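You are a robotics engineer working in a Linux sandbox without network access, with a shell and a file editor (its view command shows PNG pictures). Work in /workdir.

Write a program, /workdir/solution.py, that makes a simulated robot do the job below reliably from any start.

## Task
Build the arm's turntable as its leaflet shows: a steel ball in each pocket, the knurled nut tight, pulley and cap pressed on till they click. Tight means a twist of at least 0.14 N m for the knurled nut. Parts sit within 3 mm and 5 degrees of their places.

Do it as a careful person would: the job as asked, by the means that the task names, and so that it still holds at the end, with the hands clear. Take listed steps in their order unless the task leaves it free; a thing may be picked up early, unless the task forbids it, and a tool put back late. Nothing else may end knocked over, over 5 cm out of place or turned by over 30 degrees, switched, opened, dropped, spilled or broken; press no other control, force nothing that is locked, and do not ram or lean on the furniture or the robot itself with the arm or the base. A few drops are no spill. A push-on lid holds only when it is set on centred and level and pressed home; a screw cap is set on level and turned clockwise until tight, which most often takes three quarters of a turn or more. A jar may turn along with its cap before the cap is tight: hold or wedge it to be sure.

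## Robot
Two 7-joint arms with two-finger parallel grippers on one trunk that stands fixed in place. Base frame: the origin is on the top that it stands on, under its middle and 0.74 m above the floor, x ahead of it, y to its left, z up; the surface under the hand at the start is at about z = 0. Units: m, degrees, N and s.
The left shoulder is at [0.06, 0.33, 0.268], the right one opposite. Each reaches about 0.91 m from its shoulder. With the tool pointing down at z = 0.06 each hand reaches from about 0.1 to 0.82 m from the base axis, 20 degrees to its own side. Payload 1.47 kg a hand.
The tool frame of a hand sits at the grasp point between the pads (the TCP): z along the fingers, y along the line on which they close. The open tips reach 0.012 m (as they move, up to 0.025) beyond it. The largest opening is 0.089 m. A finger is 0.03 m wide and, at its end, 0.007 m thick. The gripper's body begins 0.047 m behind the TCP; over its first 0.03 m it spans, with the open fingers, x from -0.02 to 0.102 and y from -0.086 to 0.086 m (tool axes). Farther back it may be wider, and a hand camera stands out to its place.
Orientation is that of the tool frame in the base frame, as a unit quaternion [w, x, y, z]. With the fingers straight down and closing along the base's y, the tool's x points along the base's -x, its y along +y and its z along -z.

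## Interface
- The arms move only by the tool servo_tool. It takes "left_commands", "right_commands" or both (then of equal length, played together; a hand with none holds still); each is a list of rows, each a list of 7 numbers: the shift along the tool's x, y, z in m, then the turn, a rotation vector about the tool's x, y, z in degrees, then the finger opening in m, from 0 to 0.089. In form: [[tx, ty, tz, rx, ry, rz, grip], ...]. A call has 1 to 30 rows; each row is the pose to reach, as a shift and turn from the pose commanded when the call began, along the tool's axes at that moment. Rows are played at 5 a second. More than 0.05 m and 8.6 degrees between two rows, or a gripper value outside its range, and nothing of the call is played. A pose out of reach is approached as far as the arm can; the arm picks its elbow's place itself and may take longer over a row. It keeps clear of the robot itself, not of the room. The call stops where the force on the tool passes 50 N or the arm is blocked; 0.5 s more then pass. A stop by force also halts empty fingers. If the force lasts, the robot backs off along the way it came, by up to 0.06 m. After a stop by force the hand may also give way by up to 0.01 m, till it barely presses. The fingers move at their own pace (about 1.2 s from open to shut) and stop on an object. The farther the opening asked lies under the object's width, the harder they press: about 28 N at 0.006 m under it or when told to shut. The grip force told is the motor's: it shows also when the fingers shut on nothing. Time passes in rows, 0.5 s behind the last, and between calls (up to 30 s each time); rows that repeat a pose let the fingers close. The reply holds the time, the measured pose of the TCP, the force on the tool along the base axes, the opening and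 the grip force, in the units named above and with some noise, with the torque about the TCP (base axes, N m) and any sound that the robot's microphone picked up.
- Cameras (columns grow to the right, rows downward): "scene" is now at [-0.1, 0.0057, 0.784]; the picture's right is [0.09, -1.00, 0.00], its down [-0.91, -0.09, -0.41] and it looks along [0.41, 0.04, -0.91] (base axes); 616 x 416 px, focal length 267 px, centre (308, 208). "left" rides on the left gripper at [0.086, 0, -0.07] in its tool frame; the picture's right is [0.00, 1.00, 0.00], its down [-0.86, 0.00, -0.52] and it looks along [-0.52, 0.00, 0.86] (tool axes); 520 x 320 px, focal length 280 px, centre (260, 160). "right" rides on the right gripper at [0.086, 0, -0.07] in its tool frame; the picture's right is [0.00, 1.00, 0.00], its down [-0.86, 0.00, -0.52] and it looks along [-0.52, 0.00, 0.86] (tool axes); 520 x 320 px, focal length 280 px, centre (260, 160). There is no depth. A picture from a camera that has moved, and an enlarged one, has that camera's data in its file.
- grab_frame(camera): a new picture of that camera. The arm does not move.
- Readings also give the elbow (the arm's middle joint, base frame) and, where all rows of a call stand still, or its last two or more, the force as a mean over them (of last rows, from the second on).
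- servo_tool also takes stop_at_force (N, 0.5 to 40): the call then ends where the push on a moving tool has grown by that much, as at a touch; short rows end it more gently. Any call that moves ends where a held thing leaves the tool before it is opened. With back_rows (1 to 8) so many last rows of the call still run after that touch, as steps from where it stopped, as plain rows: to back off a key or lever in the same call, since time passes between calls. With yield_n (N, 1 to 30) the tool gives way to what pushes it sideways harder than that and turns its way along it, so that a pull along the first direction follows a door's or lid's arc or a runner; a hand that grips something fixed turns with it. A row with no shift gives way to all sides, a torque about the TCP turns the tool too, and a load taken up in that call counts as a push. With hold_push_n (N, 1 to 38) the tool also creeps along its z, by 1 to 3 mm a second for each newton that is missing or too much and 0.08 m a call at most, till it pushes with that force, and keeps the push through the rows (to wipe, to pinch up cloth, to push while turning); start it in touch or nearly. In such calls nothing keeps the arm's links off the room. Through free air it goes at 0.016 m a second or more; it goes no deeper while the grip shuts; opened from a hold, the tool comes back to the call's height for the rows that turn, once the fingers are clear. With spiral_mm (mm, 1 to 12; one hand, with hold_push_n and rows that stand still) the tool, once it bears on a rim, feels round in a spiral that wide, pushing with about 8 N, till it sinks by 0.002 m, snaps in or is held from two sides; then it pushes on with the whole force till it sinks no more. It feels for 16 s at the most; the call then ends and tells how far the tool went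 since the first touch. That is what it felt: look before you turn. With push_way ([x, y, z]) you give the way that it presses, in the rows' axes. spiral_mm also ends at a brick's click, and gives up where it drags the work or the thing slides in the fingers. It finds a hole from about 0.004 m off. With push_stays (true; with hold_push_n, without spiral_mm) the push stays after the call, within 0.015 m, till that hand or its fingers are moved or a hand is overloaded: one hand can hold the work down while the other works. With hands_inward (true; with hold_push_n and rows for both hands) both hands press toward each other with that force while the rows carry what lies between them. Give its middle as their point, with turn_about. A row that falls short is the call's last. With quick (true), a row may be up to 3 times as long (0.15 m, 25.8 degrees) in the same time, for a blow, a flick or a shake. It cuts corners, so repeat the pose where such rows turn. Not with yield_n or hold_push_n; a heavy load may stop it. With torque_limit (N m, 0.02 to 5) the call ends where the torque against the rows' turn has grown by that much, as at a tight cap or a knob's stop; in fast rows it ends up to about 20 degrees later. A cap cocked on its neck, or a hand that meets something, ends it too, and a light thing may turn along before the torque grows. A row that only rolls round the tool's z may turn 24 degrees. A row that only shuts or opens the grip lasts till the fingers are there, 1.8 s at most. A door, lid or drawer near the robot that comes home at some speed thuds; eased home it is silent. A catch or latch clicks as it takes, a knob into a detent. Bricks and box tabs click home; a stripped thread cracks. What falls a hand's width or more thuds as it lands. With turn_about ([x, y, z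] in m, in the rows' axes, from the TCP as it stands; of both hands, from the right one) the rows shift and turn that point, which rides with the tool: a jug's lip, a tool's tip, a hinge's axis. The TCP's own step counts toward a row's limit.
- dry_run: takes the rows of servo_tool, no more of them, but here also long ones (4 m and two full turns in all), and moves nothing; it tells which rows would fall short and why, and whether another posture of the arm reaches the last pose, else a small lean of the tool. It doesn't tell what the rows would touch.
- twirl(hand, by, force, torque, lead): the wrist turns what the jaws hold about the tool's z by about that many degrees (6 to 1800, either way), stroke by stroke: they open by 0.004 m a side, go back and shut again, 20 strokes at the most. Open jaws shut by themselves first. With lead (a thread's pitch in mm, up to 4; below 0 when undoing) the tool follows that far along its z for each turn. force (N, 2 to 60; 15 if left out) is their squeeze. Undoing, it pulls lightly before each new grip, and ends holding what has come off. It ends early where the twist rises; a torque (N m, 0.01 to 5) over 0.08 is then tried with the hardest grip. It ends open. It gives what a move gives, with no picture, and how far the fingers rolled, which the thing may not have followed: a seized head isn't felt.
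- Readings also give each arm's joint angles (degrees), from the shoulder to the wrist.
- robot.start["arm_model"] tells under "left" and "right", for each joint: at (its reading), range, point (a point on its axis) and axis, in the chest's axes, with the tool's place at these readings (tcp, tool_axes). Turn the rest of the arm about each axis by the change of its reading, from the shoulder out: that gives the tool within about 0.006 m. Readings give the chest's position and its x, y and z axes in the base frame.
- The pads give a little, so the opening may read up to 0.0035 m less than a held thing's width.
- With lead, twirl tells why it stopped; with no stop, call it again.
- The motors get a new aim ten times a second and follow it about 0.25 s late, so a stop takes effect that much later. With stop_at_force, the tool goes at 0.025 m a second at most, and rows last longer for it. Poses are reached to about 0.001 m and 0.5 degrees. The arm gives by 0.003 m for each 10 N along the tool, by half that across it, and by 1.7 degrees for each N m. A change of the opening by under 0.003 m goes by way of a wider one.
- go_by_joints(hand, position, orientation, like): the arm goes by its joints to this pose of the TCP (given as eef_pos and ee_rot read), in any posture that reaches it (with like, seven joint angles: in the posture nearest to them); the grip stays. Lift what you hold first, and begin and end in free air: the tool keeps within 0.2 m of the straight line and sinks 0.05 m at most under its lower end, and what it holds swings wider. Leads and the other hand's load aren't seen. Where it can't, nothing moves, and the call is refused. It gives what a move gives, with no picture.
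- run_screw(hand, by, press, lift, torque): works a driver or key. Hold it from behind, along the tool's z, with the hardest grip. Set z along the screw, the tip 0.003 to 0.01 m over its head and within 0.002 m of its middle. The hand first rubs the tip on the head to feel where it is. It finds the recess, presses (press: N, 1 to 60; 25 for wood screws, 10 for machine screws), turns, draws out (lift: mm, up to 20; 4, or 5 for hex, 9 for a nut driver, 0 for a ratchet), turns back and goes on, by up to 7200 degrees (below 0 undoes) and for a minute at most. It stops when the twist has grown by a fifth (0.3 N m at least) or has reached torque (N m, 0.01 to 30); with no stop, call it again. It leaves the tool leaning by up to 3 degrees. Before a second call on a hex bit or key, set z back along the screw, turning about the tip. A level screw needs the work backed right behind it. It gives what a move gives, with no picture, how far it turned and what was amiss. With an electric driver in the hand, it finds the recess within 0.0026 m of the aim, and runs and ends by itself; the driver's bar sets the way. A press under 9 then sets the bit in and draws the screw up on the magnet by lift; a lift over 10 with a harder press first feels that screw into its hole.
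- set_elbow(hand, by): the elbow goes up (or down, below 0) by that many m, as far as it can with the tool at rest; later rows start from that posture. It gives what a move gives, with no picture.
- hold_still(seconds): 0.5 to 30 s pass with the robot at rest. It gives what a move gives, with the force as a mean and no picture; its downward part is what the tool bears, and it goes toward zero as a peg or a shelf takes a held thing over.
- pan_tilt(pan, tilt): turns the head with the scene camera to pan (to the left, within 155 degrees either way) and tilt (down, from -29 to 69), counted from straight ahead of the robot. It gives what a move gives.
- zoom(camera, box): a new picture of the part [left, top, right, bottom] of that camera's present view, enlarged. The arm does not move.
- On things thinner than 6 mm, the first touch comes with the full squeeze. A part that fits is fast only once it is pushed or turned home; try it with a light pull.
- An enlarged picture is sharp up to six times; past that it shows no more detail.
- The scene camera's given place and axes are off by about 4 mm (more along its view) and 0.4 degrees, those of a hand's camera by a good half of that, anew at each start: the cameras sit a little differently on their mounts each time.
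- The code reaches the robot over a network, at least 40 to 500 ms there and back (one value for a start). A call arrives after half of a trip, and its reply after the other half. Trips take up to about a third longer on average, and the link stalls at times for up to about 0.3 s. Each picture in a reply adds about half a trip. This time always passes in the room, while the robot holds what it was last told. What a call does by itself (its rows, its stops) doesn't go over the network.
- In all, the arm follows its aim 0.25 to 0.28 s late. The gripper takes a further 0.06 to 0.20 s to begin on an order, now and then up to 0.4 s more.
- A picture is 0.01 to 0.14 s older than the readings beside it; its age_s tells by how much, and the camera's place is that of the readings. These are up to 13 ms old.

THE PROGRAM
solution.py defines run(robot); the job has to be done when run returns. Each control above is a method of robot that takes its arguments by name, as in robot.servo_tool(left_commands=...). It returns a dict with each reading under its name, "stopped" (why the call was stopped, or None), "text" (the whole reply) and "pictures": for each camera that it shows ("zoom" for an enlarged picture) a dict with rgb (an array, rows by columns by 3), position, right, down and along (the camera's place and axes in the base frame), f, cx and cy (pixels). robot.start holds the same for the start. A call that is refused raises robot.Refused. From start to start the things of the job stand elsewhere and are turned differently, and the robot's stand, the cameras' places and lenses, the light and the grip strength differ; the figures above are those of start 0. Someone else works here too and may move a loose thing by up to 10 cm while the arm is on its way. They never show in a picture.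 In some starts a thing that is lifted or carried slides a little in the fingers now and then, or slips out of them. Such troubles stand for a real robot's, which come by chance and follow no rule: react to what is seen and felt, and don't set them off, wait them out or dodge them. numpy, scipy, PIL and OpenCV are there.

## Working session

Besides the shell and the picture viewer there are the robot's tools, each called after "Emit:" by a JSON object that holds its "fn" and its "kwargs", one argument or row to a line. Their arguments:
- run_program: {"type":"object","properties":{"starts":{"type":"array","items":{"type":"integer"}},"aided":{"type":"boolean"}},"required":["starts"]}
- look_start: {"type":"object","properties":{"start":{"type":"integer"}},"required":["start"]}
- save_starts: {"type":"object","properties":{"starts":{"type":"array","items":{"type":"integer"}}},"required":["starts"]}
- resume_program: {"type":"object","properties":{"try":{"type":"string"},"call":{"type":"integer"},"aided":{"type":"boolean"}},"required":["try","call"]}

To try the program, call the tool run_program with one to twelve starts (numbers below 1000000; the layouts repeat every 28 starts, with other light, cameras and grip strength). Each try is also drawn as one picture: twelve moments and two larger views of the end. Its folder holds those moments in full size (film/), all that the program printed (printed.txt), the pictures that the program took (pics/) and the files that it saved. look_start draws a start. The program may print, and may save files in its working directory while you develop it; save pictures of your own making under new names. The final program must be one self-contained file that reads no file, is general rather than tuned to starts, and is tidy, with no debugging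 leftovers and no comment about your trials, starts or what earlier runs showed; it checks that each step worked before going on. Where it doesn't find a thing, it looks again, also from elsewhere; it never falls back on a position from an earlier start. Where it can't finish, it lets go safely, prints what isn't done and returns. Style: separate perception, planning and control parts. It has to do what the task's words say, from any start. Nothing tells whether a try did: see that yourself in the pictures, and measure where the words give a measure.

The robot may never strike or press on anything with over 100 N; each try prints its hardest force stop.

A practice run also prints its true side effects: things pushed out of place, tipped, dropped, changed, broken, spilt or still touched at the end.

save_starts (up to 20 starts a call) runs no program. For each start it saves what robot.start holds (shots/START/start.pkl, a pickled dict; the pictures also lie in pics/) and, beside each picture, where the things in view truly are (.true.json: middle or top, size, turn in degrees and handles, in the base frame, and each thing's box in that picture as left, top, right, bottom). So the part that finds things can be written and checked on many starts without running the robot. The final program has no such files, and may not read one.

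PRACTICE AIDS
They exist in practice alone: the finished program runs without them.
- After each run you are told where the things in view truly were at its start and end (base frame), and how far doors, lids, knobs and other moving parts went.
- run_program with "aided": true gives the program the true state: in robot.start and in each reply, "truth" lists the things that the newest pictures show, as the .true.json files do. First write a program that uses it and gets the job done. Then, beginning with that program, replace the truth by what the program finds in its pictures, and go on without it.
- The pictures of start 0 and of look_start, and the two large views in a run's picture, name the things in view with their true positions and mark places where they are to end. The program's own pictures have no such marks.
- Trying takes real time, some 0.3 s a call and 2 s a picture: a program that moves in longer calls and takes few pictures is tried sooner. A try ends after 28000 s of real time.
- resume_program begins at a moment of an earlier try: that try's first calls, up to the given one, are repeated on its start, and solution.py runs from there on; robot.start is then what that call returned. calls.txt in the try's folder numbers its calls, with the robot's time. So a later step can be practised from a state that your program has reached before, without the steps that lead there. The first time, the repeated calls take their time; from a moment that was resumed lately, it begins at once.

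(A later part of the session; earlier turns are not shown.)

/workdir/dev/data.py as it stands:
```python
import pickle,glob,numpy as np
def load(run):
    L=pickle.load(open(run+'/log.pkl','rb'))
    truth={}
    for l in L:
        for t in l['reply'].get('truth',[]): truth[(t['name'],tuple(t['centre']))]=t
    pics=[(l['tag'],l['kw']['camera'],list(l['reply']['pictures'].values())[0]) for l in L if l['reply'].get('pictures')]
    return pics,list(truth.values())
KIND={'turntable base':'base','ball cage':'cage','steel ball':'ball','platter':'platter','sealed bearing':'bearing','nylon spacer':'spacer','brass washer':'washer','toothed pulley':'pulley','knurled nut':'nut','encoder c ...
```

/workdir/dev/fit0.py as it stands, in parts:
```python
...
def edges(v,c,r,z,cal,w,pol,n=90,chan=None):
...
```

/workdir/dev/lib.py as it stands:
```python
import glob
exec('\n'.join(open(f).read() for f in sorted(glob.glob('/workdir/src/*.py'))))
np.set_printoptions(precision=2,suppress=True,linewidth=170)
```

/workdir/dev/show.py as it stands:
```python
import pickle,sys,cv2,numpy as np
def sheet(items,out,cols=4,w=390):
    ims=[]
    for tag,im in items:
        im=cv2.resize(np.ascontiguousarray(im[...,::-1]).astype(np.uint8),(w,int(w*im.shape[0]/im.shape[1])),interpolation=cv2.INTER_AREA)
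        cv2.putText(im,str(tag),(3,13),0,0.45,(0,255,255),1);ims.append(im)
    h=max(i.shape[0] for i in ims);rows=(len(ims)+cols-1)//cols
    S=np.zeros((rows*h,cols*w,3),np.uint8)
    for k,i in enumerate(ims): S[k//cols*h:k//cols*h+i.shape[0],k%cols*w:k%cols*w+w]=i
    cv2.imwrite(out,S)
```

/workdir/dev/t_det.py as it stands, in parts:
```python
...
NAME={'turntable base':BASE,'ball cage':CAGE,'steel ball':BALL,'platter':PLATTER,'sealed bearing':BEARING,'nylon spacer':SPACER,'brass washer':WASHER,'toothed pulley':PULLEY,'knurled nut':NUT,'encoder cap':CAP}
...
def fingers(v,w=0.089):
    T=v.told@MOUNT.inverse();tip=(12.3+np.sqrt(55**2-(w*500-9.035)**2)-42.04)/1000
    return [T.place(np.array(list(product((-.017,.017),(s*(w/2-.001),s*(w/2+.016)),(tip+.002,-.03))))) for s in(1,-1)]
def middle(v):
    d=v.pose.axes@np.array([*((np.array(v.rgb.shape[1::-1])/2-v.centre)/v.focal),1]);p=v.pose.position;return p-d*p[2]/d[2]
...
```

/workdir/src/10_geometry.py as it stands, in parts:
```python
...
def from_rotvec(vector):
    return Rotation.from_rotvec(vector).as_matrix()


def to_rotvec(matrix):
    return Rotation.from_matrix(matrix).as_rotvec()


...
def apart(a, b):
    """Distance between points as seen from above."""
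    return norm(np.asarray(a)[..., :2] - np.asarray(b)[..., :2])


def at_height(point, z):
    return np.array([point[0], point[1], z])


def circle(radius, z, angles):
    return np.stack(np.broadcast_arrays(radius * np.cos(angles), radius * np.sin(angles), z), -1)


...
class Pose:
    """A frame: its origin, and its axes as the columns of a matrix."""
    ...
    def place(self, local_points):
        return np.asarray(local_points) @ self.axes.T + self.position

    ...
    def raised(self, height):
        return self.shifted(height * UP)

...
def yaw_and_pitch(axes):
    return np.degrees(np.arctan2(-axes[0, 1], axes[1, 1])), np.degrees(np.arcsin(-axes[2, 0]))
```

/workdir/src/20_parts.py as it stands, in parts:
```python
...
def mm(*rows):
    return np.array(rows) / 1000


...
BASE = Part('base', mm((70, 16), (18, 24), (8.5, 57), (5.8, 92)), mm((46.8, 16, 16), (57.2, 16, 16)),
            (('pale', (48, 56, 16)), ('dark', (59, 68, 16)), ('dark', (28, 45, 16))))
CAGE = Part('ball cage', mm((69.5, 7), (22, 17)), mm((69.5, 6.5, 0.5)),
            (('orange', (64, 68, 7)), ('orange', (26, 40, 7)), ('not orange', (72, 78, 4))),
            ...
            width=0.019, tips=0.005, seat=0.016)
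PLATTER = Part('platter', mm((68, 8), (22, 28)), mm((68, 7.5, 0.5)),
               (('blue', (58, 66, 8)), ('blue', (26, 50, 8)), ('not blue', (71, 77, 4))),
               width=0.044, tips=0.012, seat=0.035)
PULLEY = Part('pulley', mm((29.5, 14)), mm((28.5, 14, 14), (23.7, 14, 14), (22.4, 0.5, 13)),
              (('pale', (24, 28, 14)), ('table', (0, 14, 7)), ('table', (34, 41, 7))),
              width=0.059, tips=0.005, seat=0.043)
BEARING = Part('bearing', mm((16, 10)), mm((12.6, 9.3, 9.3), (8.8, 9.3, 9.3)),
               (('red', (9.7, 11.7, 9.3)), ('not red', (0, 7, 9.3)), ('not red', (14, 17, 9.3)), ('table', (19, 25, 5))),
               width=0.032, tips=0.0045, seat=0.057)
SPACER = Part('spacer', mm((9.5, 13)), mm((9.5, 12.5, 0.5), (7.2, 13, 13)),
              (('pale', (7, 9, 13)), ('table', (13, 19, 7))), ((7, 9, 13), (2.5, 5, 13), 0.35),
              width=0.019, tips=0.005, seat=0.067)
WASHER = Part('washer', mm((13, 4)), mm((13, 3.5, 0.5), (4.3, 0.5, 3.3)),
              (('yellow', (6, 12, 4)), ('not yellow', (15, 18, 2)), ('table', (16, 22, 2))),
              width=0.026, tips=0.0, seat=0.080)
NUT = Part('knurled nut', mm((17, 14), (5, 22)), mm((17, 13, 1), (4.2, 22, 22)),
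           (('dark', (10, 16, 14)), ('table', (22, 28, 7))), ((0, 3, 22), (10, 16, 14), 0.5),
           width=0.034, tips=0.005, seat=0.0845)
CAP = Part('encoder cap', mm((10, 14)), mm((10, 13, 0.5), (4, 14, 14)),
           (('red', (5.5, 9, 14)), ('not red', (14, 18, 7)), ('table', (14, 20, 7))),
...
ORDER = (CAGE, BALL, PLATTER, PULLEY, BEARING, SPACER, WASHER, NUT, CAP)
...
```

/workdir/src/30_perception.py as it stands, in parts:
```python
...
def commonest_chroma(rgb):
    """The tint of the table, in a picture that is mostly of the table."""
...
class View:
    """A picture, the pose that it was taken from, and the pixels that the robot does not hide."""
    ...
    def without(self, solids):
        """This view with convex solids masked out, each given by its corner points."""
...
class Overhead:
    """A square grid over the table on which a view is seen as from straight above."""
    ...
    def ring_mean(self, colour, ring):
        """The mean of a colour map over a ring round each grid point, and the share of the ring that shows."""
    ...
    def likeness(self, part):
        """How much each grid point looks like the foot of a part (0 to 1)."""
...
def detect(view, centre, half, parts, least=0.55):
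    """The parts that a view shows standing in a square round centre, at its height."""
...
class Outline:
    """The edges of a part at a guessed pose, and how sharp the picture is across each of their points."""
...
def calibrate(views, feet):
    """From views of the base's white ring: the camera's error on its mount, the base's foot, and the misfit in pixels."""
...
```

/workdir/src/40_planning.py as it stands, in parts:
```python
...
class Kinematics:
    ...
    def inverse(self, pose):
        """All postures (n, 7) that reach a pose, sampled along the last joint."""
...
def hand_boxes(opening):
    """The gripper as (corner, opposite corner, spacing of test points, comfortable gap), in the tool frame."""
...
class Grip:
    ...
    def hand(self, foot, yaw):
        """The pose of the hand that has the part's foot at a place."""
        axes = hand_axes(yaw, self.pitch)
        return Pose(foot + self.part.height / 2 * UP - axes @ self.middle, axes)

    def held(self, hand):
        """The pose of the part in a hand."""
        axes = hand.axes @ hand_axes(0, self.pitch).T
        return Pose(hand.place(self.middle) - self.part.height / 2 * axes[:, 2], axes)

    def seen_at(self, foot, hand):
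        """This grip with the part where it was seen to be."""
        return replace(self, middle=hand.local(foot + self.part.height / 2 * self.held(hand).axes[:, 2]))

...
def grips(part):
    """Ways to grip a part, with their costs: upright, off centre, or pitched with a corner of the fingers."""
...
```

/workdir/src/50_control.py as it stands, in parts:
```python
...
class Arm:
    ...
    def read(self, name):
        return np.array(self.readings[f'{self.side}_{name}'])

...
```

```bash
cd /workdir && cat > dev/t_fit.py <<'E'
import sys,time; sys.path.insert(0,'dev')
from lib import *
from data import load
from show import sheet
from t_det import NAME,middle,fingers
print(CAMERA_MOUNT.axes)
def overlay(v,part,pose,col=(0,255,0),crop=True,scale=None):
    o=Outline(v,part,pose,0.002);px=o.pixels
    lo=px.min(0);hi=px.max(0);m=(lo+hi)/2;h=max(hi-lo)*0.5*(1.25*part.radius/part.edges[0,0])
    s=150/h
    M=np.array([[s,0,150-s*m[0]],[0,s,150-s*m[1]]])
    im=cv2.warpAffine(v.rgb,M,(300,300),flags=cv2.INTER_CUBIC)
    for p in (px-m)[::2]*s+150: cv2.circle(im,(int(round(p[0]*16)),int(round(p[1]*16))),10,col,-1,cv2.LINE_AA,4)
    return im
if __name__=='__main__':
    pics,truth=load('runs/005_start0')
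    start=pickle.load(open('shots/0/start.pkl','rb'))
    wood={c:commonest_chroma(start['pictures'][c]['rgb']) for c in ('left','right','scene')}
    views=[View(p,wood['right']) for t,c,p in pics if t=='base'];views=[v.without(fingers(v)) for v in views]
    feet=[]
    for v in views:
        F=detect(v,np.array([0.225,0.032,0]),0.03,[BASE]);t0=time.time()
        pose,s=fit(v,BASE,Pose(F[0].foot),0.004);print(F[0].foot*1000,F[0].score,pose.position*1000,s,time.time()-t0);feet.append(pose.position)
    t0=time.time();err,foot,mis=calibrate(views,feet);print(err.position*1000,np.degrees(to_rotvec(err.axes)),foot*1000,mis,time.time()-t0)
    for sub in ([0,1,2,3],[4,5,6,7],[0,2,4,6],[1,3,5,7]):
        e,f,m=calibrate([views[i] for i in sub],[feet[i] for i in sub]);print(sub,e.position*1000,np.degrees(to_rotvec(e.axes)),f*1000,m)
    for v in views: print(yaw_and_pitch((v.told@CAMERA_MOUNT.inverse()).axes), v.told.position*1000)
    pics,truth=load('runs/004_start0');items=[]
    for tag,cam,p in pics:
        P=[P for P in (BASE,)+ORDER if P.name.split()[-1]==tag.split('_')[0]]
        if not P: continue
        P=P[0];v=View(p,wood[cam]);c=middle(v)
        if cam=='right': v.pose=(v.told@err).raised(-foot[2])
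        t=min([t for t in truth if NAME.get(t['name']) is P],key=lambda t:apart(t['centre'],c))
        g=at_height(t['centre'],t['foot_top_z'][0])
        pose,s=fit(v,P,Pose(g),0.005);print(tag,(pose.position-g)*1000,round(s,2))
        items.append((tag,overlay(v,P,pose)))
    sheet(items,'m.png',cols=6,w=260)
E
python3 dev/t_fit.py
```

```text
[[ 0.   -0.86 -0.52]
 [ 1.    0.    0.  ]
 [ 0.   -0.52  0.86]]Traceback (most recent call last):
  File "/workdir/dev/t_fit.py", line 17, in <module>
    start=pickle.load(open('shots/0/start.pkl','rb'))
          ^^^^^^
NameError: name 'pickle' is not defined. Did you forget to import 'pickle'?
```

```bash
cd /workdir && sed -i 's/^import glob$/import glob,pickle,time,sys/' dev/lib.py && python3 dev/t_fit.py
```

```text
[[ 0.   -0.86 -0.52]
 [ 1.    0.    0.  ]
 [ 0.   -0.52  0.86]]
[224.  33.   0.] 0.9881833791732788 [224.04  32.33   0.  ] 1.2387183507283528 0.017415523529052734
[225.  33.   0.] 0.977902889251709 [224.47  33.09   0.  ] 1.1954540411631267 0.016512632369995117
[225.  31.   0.] 0.9999737739562988 [225.  31.   0.] 1.2702399889628093 0.019223928451538086
[226.  31.   0.] 0.9302666187286377 [224.67  30.73   0.  ] 1.2484238942464192 0.01874518394470215Traceback (most recent call last):
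  File "/workdir/dev/t_fit.py", line 23, in <module>
    pose,s=fit(v,BASE,Pose(F[0].foot),0.004);print(F[0].foot*1000,F[0].score,pose.position*1000,s,time.time()-t0);feet.append(pose.position)
                           ~^^^
IndexError: list index out of range
```

```bash
cd /workdir && python3 - <<'E'
import sys; sys.path.insert(0,'dev')
from lib import *
from data import load
from show import sheet
from t_det import *
pics,truth=load('runs/005_start0')
start=pickle.load(open('shots/0/start.pkl','rb'))
wood={c:commonest_chroma(start['pictures'][c]['rgb']) for c in ('left','right','scene')}
print(wood)
it=[]
for t,c,p in pics:
    if t!='base': continue
    v=View(p,wood['right']);v=v.without(fingers(v))
    o=Overhead(v,np.array([0.225,0.032,0]),0.1)
    print([(round(float(o.ring_mean(c,r)[0][100,100]),2),round(float(o.ring_mean(c,r)[1][100,100]),2)) for c,r in BASE.patches],o.likeness(BASE).max())
    it.append((t,p['rgb']))
sheet(it,'m.png')
E
```

```text
{'left': array([ 0.21, -0.35], dtype=float32), 'right': array([ 0.14, -0.3 ], dtype=float32), 'scene': array([ 0.16, -0.3 ], dtype=float32)}
[(1.0, 1.0), (1.0, 1.0), (0.94, 1.0)] 0.98827213
[(1.0, 1.0), (0.96, 1.0), (0.92, 1.0)] 0.9779029
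[(1.0, 1.0), (1.0, 1.0), (1.0, 1.0)] 0.9999738
[(1.0, 1.0), (0.77, 1.0), (0.86, 1.0)] 0.9314242
[(0.96, 1.0), (0.35, 1.0), (0.26, 1.0)] 0.016234074
[(0.86, 1.0), (0.59, 1.0), (0.82, 1.0)] 0.8484637
[(0.92, 1.0), (0.9, 1.0), (0.92, 1.0)] 0.9822401
[(0.96, 1.0), (0.97, 1.0), (0.99, 1.0)] 0.9997499
```

View /workdir/m.png

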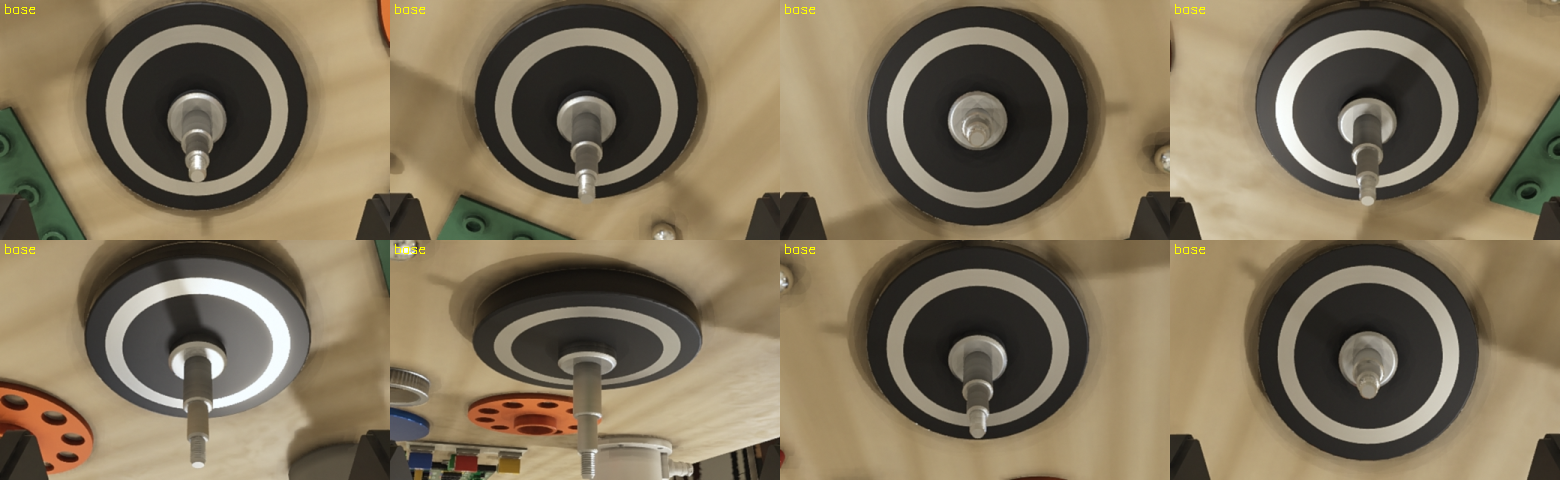

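```bash
cd /workdir && python3 - <<'E'
p='src/20_parts.py';s=open(p).read()
s=s.replace("""(('pale', (48, 56, 16)), ('dark', (59, 68, 16)), ('dark', (28, 45, 16))))""","""(('pale', (48, 56, 16)), ('not table', (59, 68, 16)), ('not table', (28, 45, 16))),
            ((48, 56, 16), (60, 67, 16), 0.45))""")
open(p,'w').write(s)
E
python3 dev/t_fit.py && python3 dev/t_det.py | grep -i base
```

```text
[[ 0.   -0.86 -0.52]
 [ 1.    0.    0.  ]
 [ 0.   -0.52  0.86]]
[224.  33.   0.] 0.9981799721717834 [224.04  32.33   0.  ] 1.2387183507283528 0.013447046279907227
[225.  33.   0.] 0.9981256723403931 [224.47  33.09   0.  ] 1.1954540411631267 0.01253056526184082
[225.  31.   0.] 0.9999998211860657 [225.  31.   0.] 1.2702399889628093 0.017495393753051758
[225.  31.   0.] 0.996615469455719 [224.73  30.73   0.  ] 1.2464192708333333 0.01369023323059082
[224.  30.   0.] 0.9566502571105957 [224.  30.   0.] 1.1408824920654297 0.016401290893554688
[224.  26.   0.] 0.9139403700828552 [224.    28.67   0.  ] 1.169570763905843 0.016867876052856445
[222.  31.   0.] 0.9976520538330078 [222.18  30.78   0.  ] 1.2085343996683757 0.016178131103515625
[223.  31.   0.] 0.9999814629554749 [223.    30.73   0.  ] 1.2791149616241455 0.017384767532348633
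[ 0.57 -0.53  1.92] [-0.1  -0.37  0.18] [223.95  31.43  -1.15] 0.21752988264968373 0.10207247734069824
[0, 1, 2, 3] [-1.92 -0.56  2.12] [-0.09  0.2  -0.47] [223.98  31.46  -1.39] 0.22099052853748863
[4, 5, 6, 7] [ 1.72 -0.72  1.9 ] [-0.1  -0.62  0.32] [224.06  31.23  -1.21] 0.20543311202756237
[0, 2, 4, 6] [ 0.9  -0.17  1.73] [-0.04 -0.45  0.31] [223.91  31.33  -0.96] 0.20413895032433743
[1, 3, 5, 7] [-1.2  -0.27  1.78] [-0.06  0.02 -0.03] [223.99  31.48  -1.08] 0.20189929245533886
(np.float64(-20.077448375025682), np.float64(-10.08227223412527)) [140.   61.4 253. ]
(np.float64(-60.070736500423486), np.float64(-0.24058482967785327)) [160.3 142.5 233.1]
(np.float64(-109.91549284613222), np.float64(-24.762393823760792)) [233.3  55.7 257.8]
(np.float64(-159.98104510762442), np.float64(0.054376428641122694)) [350.6  78.2 241.1]
(np.float64(150.02335085202085), np.float64(14.954349098886626)) [373.5 -54.8 185.8]
(np.float64(110.27896463192465), np.float64(35.25880658608821)) [ 310.9 -199.9  127.7]
(np.float64(80.09677582048676), np.float64(-0.07469545052189344)) [ 197.9 -119.7  277. ]
(np.float64(110.00217733442956), np.float64(-19.83970065845309)) [240.7 -14.1 264.7]
spacer_top [-0.89  0.11  0.  ] 0.87
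nut_top [-0.17  0.17  0.  ] 0.38
washer_top [-0.56 -0.28  0.  ] 1.06
ball_top [-0.28  0.22  0.  ] 1.18
bearing_top [-0.67 -0.5   0.  ] 1.6
cap_top [-1.44 -0.17  0.  ] 1.06
pulley_top [-0.39 -0.06  0.  ] 0.49
pulley_side [-0.83 -0.06  0.  ] 0.65
cap_side [-1.94  0.28  0.  ] 1.19
bearing_side [-0.44 -0.28  0.  ] 1.37
ball_side [-0.67  0.22  0.  ] 0.68
washer_side [-0.56 -0.39  0.  ] 0.95
nut_side [-0.89  0.06  0.  ] 0.62
spacer_side [-0.72 -0.22  0.  ] 0.88
base [-0.67 -1.    0.  ] 1.24
base [-1.17 -0.83  0.  ] 1.25
cage [2.83 0.83 0.  ] 0.37
cage [ 0.11 -0.28  0.  ] 0.09
cage [-0.33 -0.33  0.  ] 0.46
cage [-0.39 -0.22  0.  ] 0.16
platter [1.33 1.   0.  ] 0.88
platter [1.72 1.83 0.  ] 0.11
platter [1.17 2.61 0.  ] 0.69
platter [0.89 2.94 0.  ] 0.38
('base', 'true', 'sweep') 6 [0.99 0.99 0.99 1.   1.  ]
('base', 'true', 'tile') 6 [0.99 0.99 1.   1.   1.  ]
```

View /workdir/m.png

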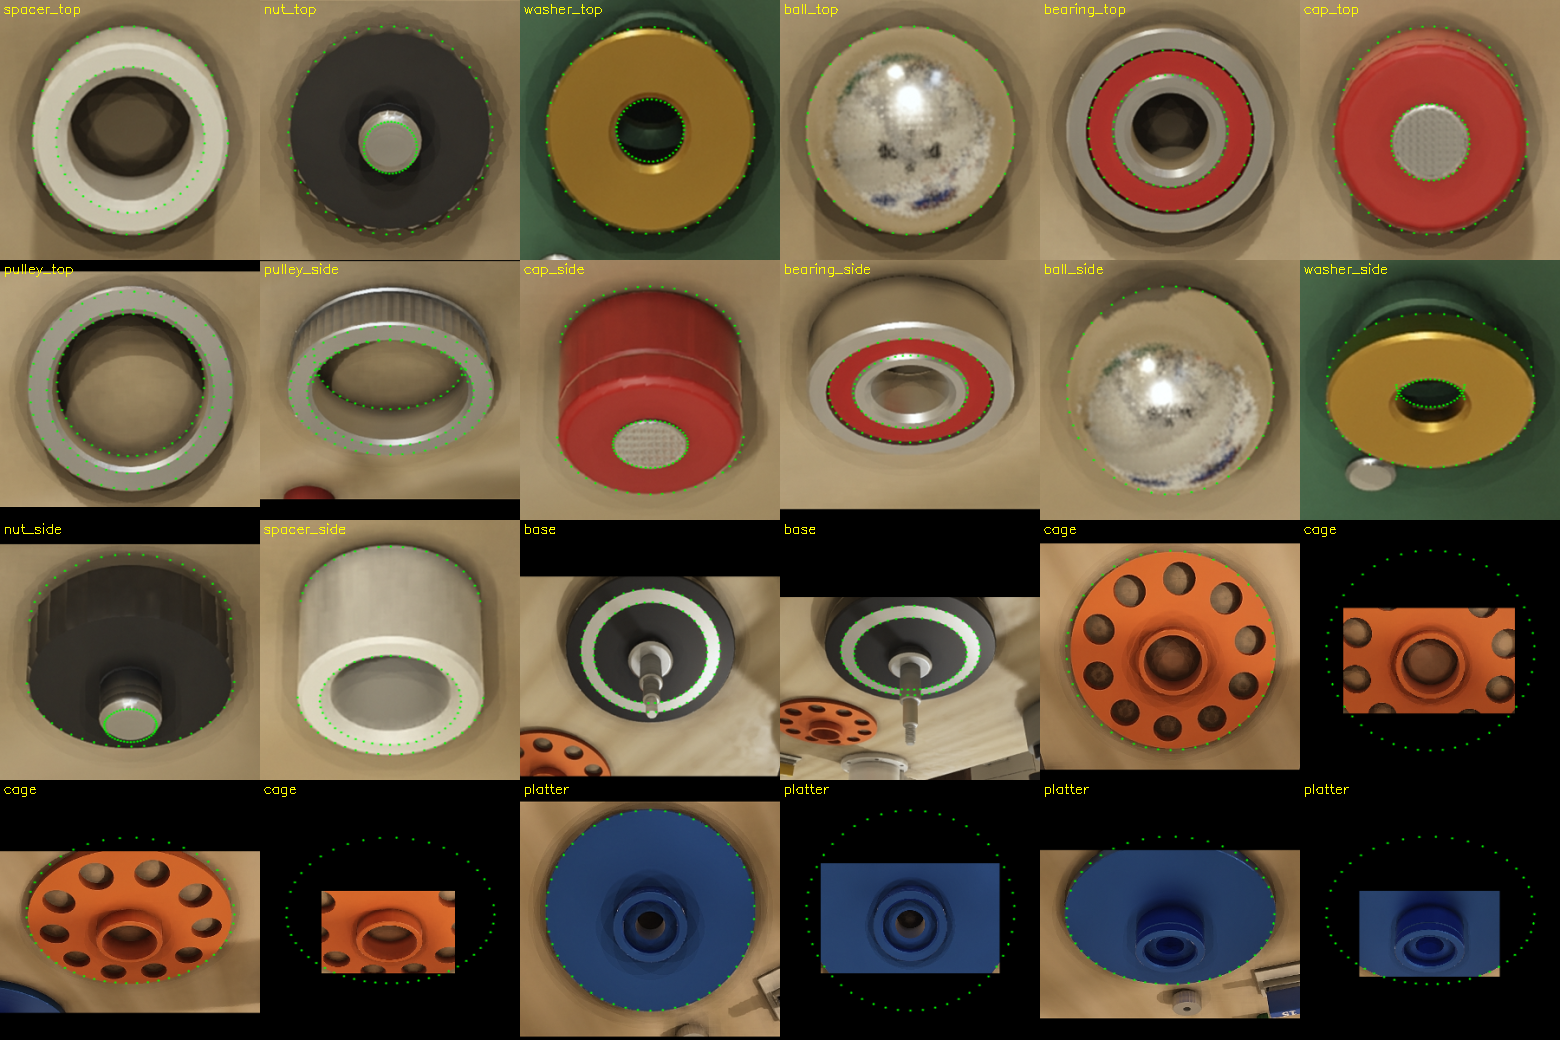

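```bash
cd /workdir && cat > dev/t_rad.py <<'E'
import sys,time; sys.path.insert(0,'dev')
from lib import *
from data import load
from t_det import NAME,middle,fingers
start=pickle.load(open('shots/0/start.pkl','rb'))
wood={c:commonest_chroma(start['pictures'][c]['rgb']) for c in ('left','right','scene')}
err=Pose(mm(0.57,-0.53,1.92),from_rotvec(np.radians([-0.1,-0.37,0.18])))
pics,truth=load('runs/004_start0')
def views(P):
    out=[]
    for tag,cam,p in pics:
        if P.name.split()[-1]!=tag.split('_')[0]: continue
        v=View(p,wood[cam]);c=middle(v)
        if cam=='right': v.pose=(v.told@err).raised(0.00115)
        t=min([t for t in truth if NAME.get(t['name']) is P],key=lambda t:apart(t['centre'],c))
        out.append((v,at_height(t['centre'],t['foot_top_z'][0])))
    return out
def scan(P,rs,fars,nears,sel=slice(None)):
    V=views(P)[sel];res=[]
    for r,f,n in product(rs,fars,nears):
        n=f if n is None else n
        Q=replace(P,edges=mm((r,f,n)));F=[fit(v,Q,Pose(g),0.004) for v,g in V]
        res.append((sum(s for p,s in F),r,f,n,[(round(s,2),np.round((p.position-g)[:2]*1000,1).tolist()) for (p,s),(v,g) in zip(F,V)]))
    print(P.name)
    for r in sorted(res,reverse=True)[:3]: print('  ',r[1:])
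scan(NUT,[16,16.25,16.5,16.75,17],[13,13.5],[0.5,1,2])
scan(NUT,[3.8,4,4.3,4.6,5],[21,21.5,22],[None])
scan(CAGE,[67,67.5,68,68.5,69],[5.5,6.5],[0.5,1.5],slice(0,3,2))
scan(PLATTER,[67,67.5,68,68.5,69],[6.5,7.5],[0.5,1.5],slice(0,3,2))
scan(PULLEY,[28,28.5,29,29.5,30],[13.5,14],[None,0.5])
scan(PULLEY,[22.4,23,23.4,23.7,24],[13.5,14],[None])
scan(SPACER,[6.15,6.6,7,7.2],[12,12.5,13],[None])
scan(SPACER,[9.2,9.5],[12,12.5,13],[.5,1])
scan(CAP,[9.7,10,10.2],[12.5,13,13.5],[.5,1])
scan(WASHER,[12.7,13,13.2],[3,3.5,4],[.5,3,3.5])
scan(WASHER,[4.3,4.7,5.2],[3,3.5,4],[None])
scan(BEARING,[15.6,16],[9.3,9.7],[None,.5])
E
python3 dev/t_rad.py
```

```text
knurled nut
   (16.5, 13, 2, [(1.01, [-0.4, 0.2]), (1.28, [-0.2, -0.4])])
   (16.5, 13.5, 2, [(0.97, [-0.5, 0.2]), (1.18, [-0.4, -0.3])])
   (16.25, 13.5, 2, [(0.93, [-0.4, 0.2]), (1.21, [-0.4, -0.3])])
knurled nut
   (5, 22, 22, [(1.31, [-1.2, 0.4]), (1.45, [-2.3, 0.9])])
   (5, 21.5, 21.5, [(1.3, [-1.0, 0.4]), (1.43, [-1.8, 0.5])])
   (5, 21, 21, [(1.3, [-0.9, 0.4]), (1.42, [-1.2, 0.2])])
ball cage
   (68.5, 6.5, 0.5, [(0.77, [1.1, 1.6]), (0.79, [0.5, 1.1])])
   (68.5, 6.5, 1.5, [(0.77, [1.1, 1.6]), (0.76, [0.4, 0.7])])
   (68.5, 5.5, 1.5, [(0.79, [1.1, 1.6]), (0.67, [1.6, 3.7])])
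platter
   (68.5, 7.5, 0.5, [(0.83, [1.3, 1.3]), (0.81, [0.8, 1.3])])
   (68.5, 6.5, 1.5, [(0.88, [1.3, 1.3]), (0.73, [1.8, 4.4])])
   (68.5, 6.5, 0.5, [(0.88, [1.3, 1.3]), (0.72, [1.6, 3.7])])
pulley
   (29.5, 13.5, 13.5, [(1.1, [-0.6, 0.1]), (0.98, [-0.9, -0.0])])
   (29, 14, 14, [(1.1, [-0.5, 0.0]), (0.9, [-0.8, 0.0])])
   (29, 13.5, 13.5, [(1.03, [-0.4, -0.0]), (0.9, [-0.4, -0.4])])
pulley
   (23.7, 13.5, 13.5, [(0.93, [-0.4, -0.0]), (1.06, [-0.3, -0.4])])
   (23.7, 14, 14, [(0.9, [-0.5, 0.0]), (1.01, [-0.8, -0.1])])
   (22.4, 13.5, 13.5, [(0.71, [-0.7, 0.0]), (1.16, [-1.7, 0.4])])
spacer
   (6.15, 12, 12, [(1.25, [-0.8, 0.1]), (1.37, [-0.8, -0.2])])
   (6.15, 12.5, 12.5, [(1.24, [-0.9, 0.1]), (1.35, [-1.3, 0.1])])
   (6.15, 13, 13, [(1.22, [-1.0, 0.1]), (1.32, [-1.9, 0.4])])
spacer
   (9.5, 12.5, 0.5, [(1.31, [-0.9, 0.1]), (1.2, [-0.8, -0.2])])
   (9.5, 13, 1, [(1.27, [-1.0, 0.1]), (1.19, [-1.3, 0.1])])
   (9.5, 13, 0.5, [(1.23, [-1.0, 0.1]), (1.1, [-1.2, 0.1])])
encoder cap
   (9.7, 13.5, 1, [(0.77, [-1.6, -0.2]), (1.24, [-2.4, 0.5])])
   (9.7, 13, 0.5, [(0.75, [-1.5, -0.2]), (1.25, [-1.9, 0.2])])
   (9.7, 13, 1, [(0.74, [-1.5, -0.2]), (1.16, [-2.1, 0.3])])
washer
   (13, 3.5, 3.5, [(1.23, [-0.8, -0.2]), (1.4, [-0.6, -0.4])])
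   (13, 3, 3, [(1.24, [-0.7, -0.3]), (1.38, [-0.1, -0.7])])
   (13, 3.5, 3, [(1.23, [-0.8, -0.3]), (1.34, [-0.4, -0.5])])
washer
   (4.3, 3, 3, [(1.09, [-0.7, -0.3]), (1.11, [-0.4, -0.6])])
   (4.3, 3.5, 3.5, [(1.09, [-0.8, -0.3]), (1.09, [-0.9, -0.3])])
   (4.3, 4, 4, [(1.08, [-0.9, -0.2]), (1.09, [-1.4, 0.0])])
bearing
   (16, 9.3, 9.3, [(1.3, [-0.6, -0.5]), (1.02, [-0.6, -0.2])])
   (16, 9.7, 9.7, [(1.3, [-0.7, -0.5]), (1.01, [-1.0, 0.0])])
   (16, 9.3, 0.5, [(1.14, [-0.5, -0.6]), (0.52, [-0.5, -0.3])])
```

```bash
cd /workdir && python3 - <<'E'
p='src/20_parts.py';s=open(p).read()
s=s.replace("mm((69.5, 6.5, 0.5))","mm((68.4, 6.3, 1))").replace("mm((68, 7.5, 0.5))","mm((68.4, 7.3, 1))")
s=s.replace("mm((28.5, 14, 14), (23.7, 14, 14), (22.4, 0.5, 13))","mm((29.3, 13.5, 13.5), (23.7, 13.7, 13.7))")
s=s.replace("mm((12.6, 9.3, 9.3), (8.8, 9.3, 9.3))","mm((16, 9.3, 9.3), (12.6, 9.3, 9.3), (8.8, 9.3, 9.3))")
s=s.replace("(7.2, 13, 13))","(6.15, 12, 12))").replace("mm((13, 3.5, 0.5), (4.3, 0.5, 3.3))","mm((13, 3.4, 3.4), (4.3, 3.2, 3.2))")
s=s.replace("mm((17, 13, 1), (4.2, 22, 22))","mm((16.5, 13, 2), (5, 20.7, 20.7))").replace("mm((10, 13, 0.5), (4, 14, 14))","mm((9.7, 12.7, 0.5), (4, 13.6, 13.6))")
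open(p,'w').write(s)
E
cat > dev/t_held.py <<'E'
import sys,time; sys.path.insert(0,'dev')
from lib import *
from data import load
from show import sheet
from t_det import NAME,middle,fingers
from t_fit import overlay
start=pickle.load(open('shots/0/start.pkl','rb'))
wood={c:commonest_chroma(start['pictures'][c]['rgb']) for c in ('left','right','scene')}
err=Pose(mm(0.57,-0.53,1.92),from_rotvec(np.radians([-0.1,-0.37,0.18])))
items=[]
for run in ('010','012','014','016'):
    pics,truth=load(f'runs/{run}_start0')
    for tag,cam,p in pics:
        if not tag.startswith('held_'): continue
        P=[P for P in ORDER if P.name.split()[-1]==tag.split('_')[1]][0]
        v=View(p,wood[cam]);hand=v.told@CAMERA_MOUNT.inverse()
        if cam=='right': v.pose=v.told@err
        v=v.without([hand.place(list(product(*zip(low, high)))) for low, high, *_ in hand_boxes(P.width)[:-2]])
        g=next(grips(P))[0]
        pose,s=fit(v,P,g.held(hand),0.005);print(run,tag,cam,(g.seen_at(pose.position,hand).middle-g.middle)*1000,round(s,2))
        v.rgb=(v.rgb*(0.6+0.4*v.clear[...,None])).astype(np.uint8)
        items.append((tag,overlay(v,P,pose)))
sheet(items,'m.png',cols=6,w=260)
E
python3 dev/t_held.py
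```

```text
[[ 0.   -0.86 -0.52]
 [ 1.    0.    0.  ]
 [ 0.   -0.52  0.86]]
010 held_cage left [-0.94 -0.44 -0.  ] 0.62
012 held_platter left [ 5.83 -5.83  0.  ] 0.0
012 held_pulley left [-5.   -0.17 -0.  ] 0.53
014 held_bearing left [-4.94 -0.5   0.  ] 0.64
014 held_spacer right [-0.39  0.28  0.  ] 0.79
014 held_washer right [-1.22  0.33  0.  ] 1.1
014 held_nut right [-0.89  0.28 -0.  ] 1.04
016 held_bearing left [-3.17 -0.5  -0.  ] 0.83
016 held_spacer right [-0.33  0.33  0.  ] 0.83
016 held_washer right [ 1.    0.33 -0.  ] 1.06
016 held_nut right [ 1.    0.33 -0.  ] 0.92
```

View /workdir/m.png

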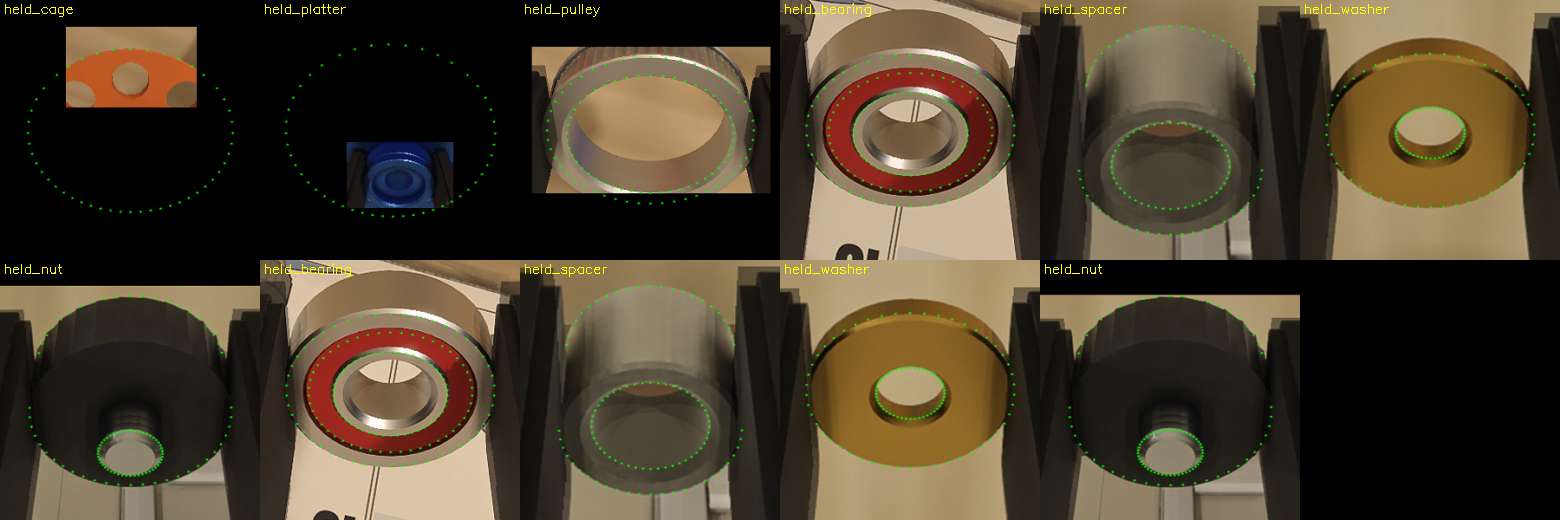

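```bash
cd /workdir && sed -n '/^def run/,$p' runs/008_start1/solution.py; sed -n '/^def run/,$p' runs/016_start0/solution.py | head -60; python3 - <<'E'
import sys; sys.path.insert(0,'dev')
from lib import *
from data import load
from t_det import *
for run in sorted(glob.glob('runs/008_*')):
    pics,truth=load(run)
    sc=[p for t,c,p in pics if t=='scene'][0];v=View(sc,commonest_chroma(sc['rgb']))
    A=np.array([t['centre'] for t in truth if t['name'] in NAME])
    O=np.array([t['centre'] for t in truth if t['name'] not in NAME and 'tray' not in t['name'] and 'leaf' not in t['name']])
    b=[t['centre'] for t in truth if t['name']=='turntable base'][0]
    print(run,'aim',middle(v)[:2],'base',b[:2],'range',A.min(0)[:2],A.max(0)[:2],[p['rgb'].shape for t,c,p in pics if t=='tile'][0])
print(sorted({t['name'] for t in truth}))
for s in range(14):
    st=pickle.load(open(f'shots/{s}/start.pkl','rb'));sc=st['pictures']['scene'];v=View(sc,commonest_chroma(sc['rgb']))
    print(s,middle(v)[:2],st['head pan, tilt'],st['left_eef_pos'],st['right_eef_pos'],sc['f'])
E
```

```text
def run(robot):
    x=X(robot)
    K={h:Kinematics(robot.start['arm_model'][h],np.array(robot.start['chest position'])) for h in('left','right')}
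    def go(h,p,R,flip=False):
        q=np.degrees(K[h].inverse(np.array(p),R.as_matrix(),2)); q=q[((q[:,5]<0)==flip)&(abs(q[:,0])<130)]
        if not len(q): return False
        like=q[(abs(q[:,2])+0.3*abs(q[:,0])+3*np.maximum(0,abs(q[:,4])-160)+3*np.maximum(0,abs(q[:,6])-150)).argmin()]
        q=R.as_quat()
        try:
            x.call('go_by_joints',hand=h,position=[float(v) for v in p],orientation=[q[3],q[0],q[1],q[2]],like=[float(v) for v in like])
            x.cmd[h]=(np.array(p,float),R); return True
        except robot.Refused as e: print('refused',p);return False
    try:
        y0=-0.4 if robot.start['head pan, tilt'][0]<-25 else 0
        go('left',[0.3,0.47,0.35],ori(60))
        go('right',[0.3,-0.47,0.35] if y0==0 else [0.3,-0.05,0.35],ori(-70 if y0==0 else 0))
        c=x.call('grab_frame',tag='scene',camera='scene')['pictures']['scene']
        A=np.array([c['right'],c['down'],c['along']])
        for xx in(0.17,0.43):
            for yy in(-0.22,0.15):
                P=np.array([[xx+a,y0+yy+b,0] for a in(-.15,.15) for b in(-.21,.21)]);v=(P-c['position'])@A.T;u=v[:,:2]/v[:,2:]*c['f']+[c['cx'],c['cy']]
                x.call('zoom',tag='tile',camera='scene',box=[int(t) for t in(*u.min(0),*u.max(0))])
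        for t,yaw in(((0.33,y0-0.22,0),-90),((0.22,y0+0.0,0),-90 if y0==0 else -140)):
            R=ori(yaw,-20); p=np.array(t)-R.apply(CAM+ALONG*0.4)
            if go('right',p,R):
                x.call('grab_frame',tag='sweep',camera='right')
                for b in([60,0,300,150],[220,0,460,150],[140,110,380,260]): x.call('zoom',tag='sweeptile',camera='right',box=b)
        w=[t for l in x.log for t in l['reply'].get('truth',[]) if t['name']=='brass washer']
        if w:
            t=w[0]['centre'];R=ori(-70,0)
            if go('right',[t[0],t[1],0.13],R):
                x.zoom_on('right',t,0.04,'washer');x.call('grab_frame',tag='hover',camera='right')
                print(w[0])
    finally: x.save()
def run(robot):
    x=X(robot)
    try:
        x.grip['left']=0.07;x.grip['right']=0.012
        x.move('right',[0.3,-0.3,0.032],ori(-60)); grip(x,'right',0.03); x.move('right',[0.3,-0.3,0.2],ori(-60))
        h='left'; C=B+[-0.0003,-0.0005]
        x.move(h,[*B,0.17],ori(20))
        pick(x,h,where(x,h,'sealed bearing',(0.439,-0.005),20),0.032,0.004,20,'bearing')
        drop(x,h,C,0.06+0.004+tip(0.032),20,0.032)
        x.move('left',[0.3,0.3,0.25],ori(20))
        h='right'
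        pick(x,h,where(x,h,'nylon spacer',(0.387,-0.289),-90),0.019,0.004,-90,'spacer')
        drop(x,h,C,0.067+0.004+tip(0.019),-90,0.019)
        pick(x,h,where(x,h,'brass washer',(0.289,-0.147),-90),0.026,0.0065,-90,'washer')
        drop(x,h,C,0.080-0.0015+tip(0.026),-90,0.026)
        pick(x,h,where(x,h,'knurled nut',(0.411,-0.235),-90),0.034,0.003,-90,'nut')
        x.move(h,[*C,0.15],ori(-90))
        z=0.092+0.003+tip(0.034)
        x.move(h,[*C,z+0.006],ori(-90))
        probe(x,h,C,z+0.004,z-0.009,-90,dz=0.001,lim=5)
        for k in range(4):
            r=x.call('twirl',hand=h,by=720,lead=1.25,torque=0.2)
            print(r['t'],r[h+'_eef_pos'],r[h+'_ee_rot'],r[h+'_opening'],r[h+'_ft_force'],extra(r))
            r2=x.call('zoom',tag='twirl',camera=h,box=[130,140,390,300]);print(tr(r2))
            if 'tight' in r['text'] or 'twist' in r['text']: break
    finally: x.save()
runs/008_start1 aim [ 0.32 -0.03] base [0.336, 0.039] range [ 0.09 -0.38] [0.55 0.23] (416, 616, 3)
runs/008_start10 aim [ 0.21 -0.46] base [0.314, -0.408] range [ 0.1  -0.74] [ 0.51 -0.18] (416, 616, 3)
runs/008_start11 aim [ 0.23 -0.29] base [0.363, -0.437] range [ 0.12 -0.77] [ 0.54 -0.17] (416, 616, 3)
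runs/008_start3 aim [ 0.28 -0.07] base [0.191, -0.017] range [ 0.09 -0.39] [0.49 0.21] (416, 616, 3)
runs/008_start4 aim [ 0.29 -0.04] base [0.18, 0.01] range [ 0.15 -0.36] [0.51 0.23] (416, 616, 3)
runs/008_start6 aim [0.28 0.02] base [0.261, -0.035] range [ 0.07 -0.32] [0.5  0.23] (416, 616, 3)
runs/008_start9 aim [ 0.33 -0.03] base [0.326, -0.032] range [ 0.12 -0.33] [0.52 0.24] (416, 616, 3)
['ball cage', 'brass washer', 'encoder cap', 'knurled nut', 'nylon spacer', 'platter', 'red fuse', 'sealed bearing', 'steel ball', 'terminal block', 'toothed pulley', 'turntable base', 'turntable leaflet', 'yellow fuse']
0 [0.25 0.04] [5.4, 65.8] [0.4163, 0.2025, 0.3185] [0.3829, -0.0814, 0.3155] 267.4
1 [ 0.32 -0.03] [-3.5, 61.8] [0.376, 0.1101, 0.3518] [0.4134, -0.2079, 0.2519] 229.9
2 [ 0.32 -0.02] [-1.8, 62.0] [0.3742, 0.1154, 0.358] [0.3648, -0.1422, 0.3685] 230.4
3 [ 0.28 -0.07] [-8.5, 64.0] [0.4268, 0.1787, 0.2764] [0.4073, -0.2199, 0.2897] 231.2
4 [ 0.29 -0.04] [-4.8, 63.6] [0.385, 0.0709, 0.3202] [0.3286, -0.2129, 0.3519] 293.6
5 [ 0.32 -0.09] [-10.3, 61.7] [0.4424, 0.1357, 0.2454] [0.4259, -0.1813, 0.2737] 259.2
6 [0.28 0.02] [2.6, 64.3] [0.4263, 0.1802, 0.3043] [0.3738, -0.1152, 0.3037] 318.4
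7 [ 0.34 -0.09] [-10.0, 60.7] [0.4418, 0.1378, 0.2895] [0.4085, -0.2177, 0.3277] 279.5
8 [ 0.36 -0.02] [-1.9, 59.9] [0.4174, 0.1997, 0.253] [0.4211, -0.1923, 0.3124] 242.7
9 [ 0.33 -0.03] [-3.1, 61.6] [0.4094, 0.2156, 0.3194] [0.4205, -0.1934, 0.31] 233.0
10 [ 0.21 -0.46] [-51.3, 56.7] [0.3858, -0.0667, 0.3051] [0.0681, -0.7303, 0.2952] 295.7
11 [ 0.23 -0.29] [-36.6, 61.8] [0.3177, -0.0397, 0.3769] [0.0682, -0.7305, 0.3345] 258.4
12 [ 0.34 -0.06] [-6.9, 61.1] [0.3737, 0.1172, 0.3682] [0.3838, -0.2587, 0.3302] 303.5
13 [0.33 0.03] [3.9, 61.6] [0.3884, 0.2516, 0.3157] [0.4333, -0.163, 0.2675] 301.9
```

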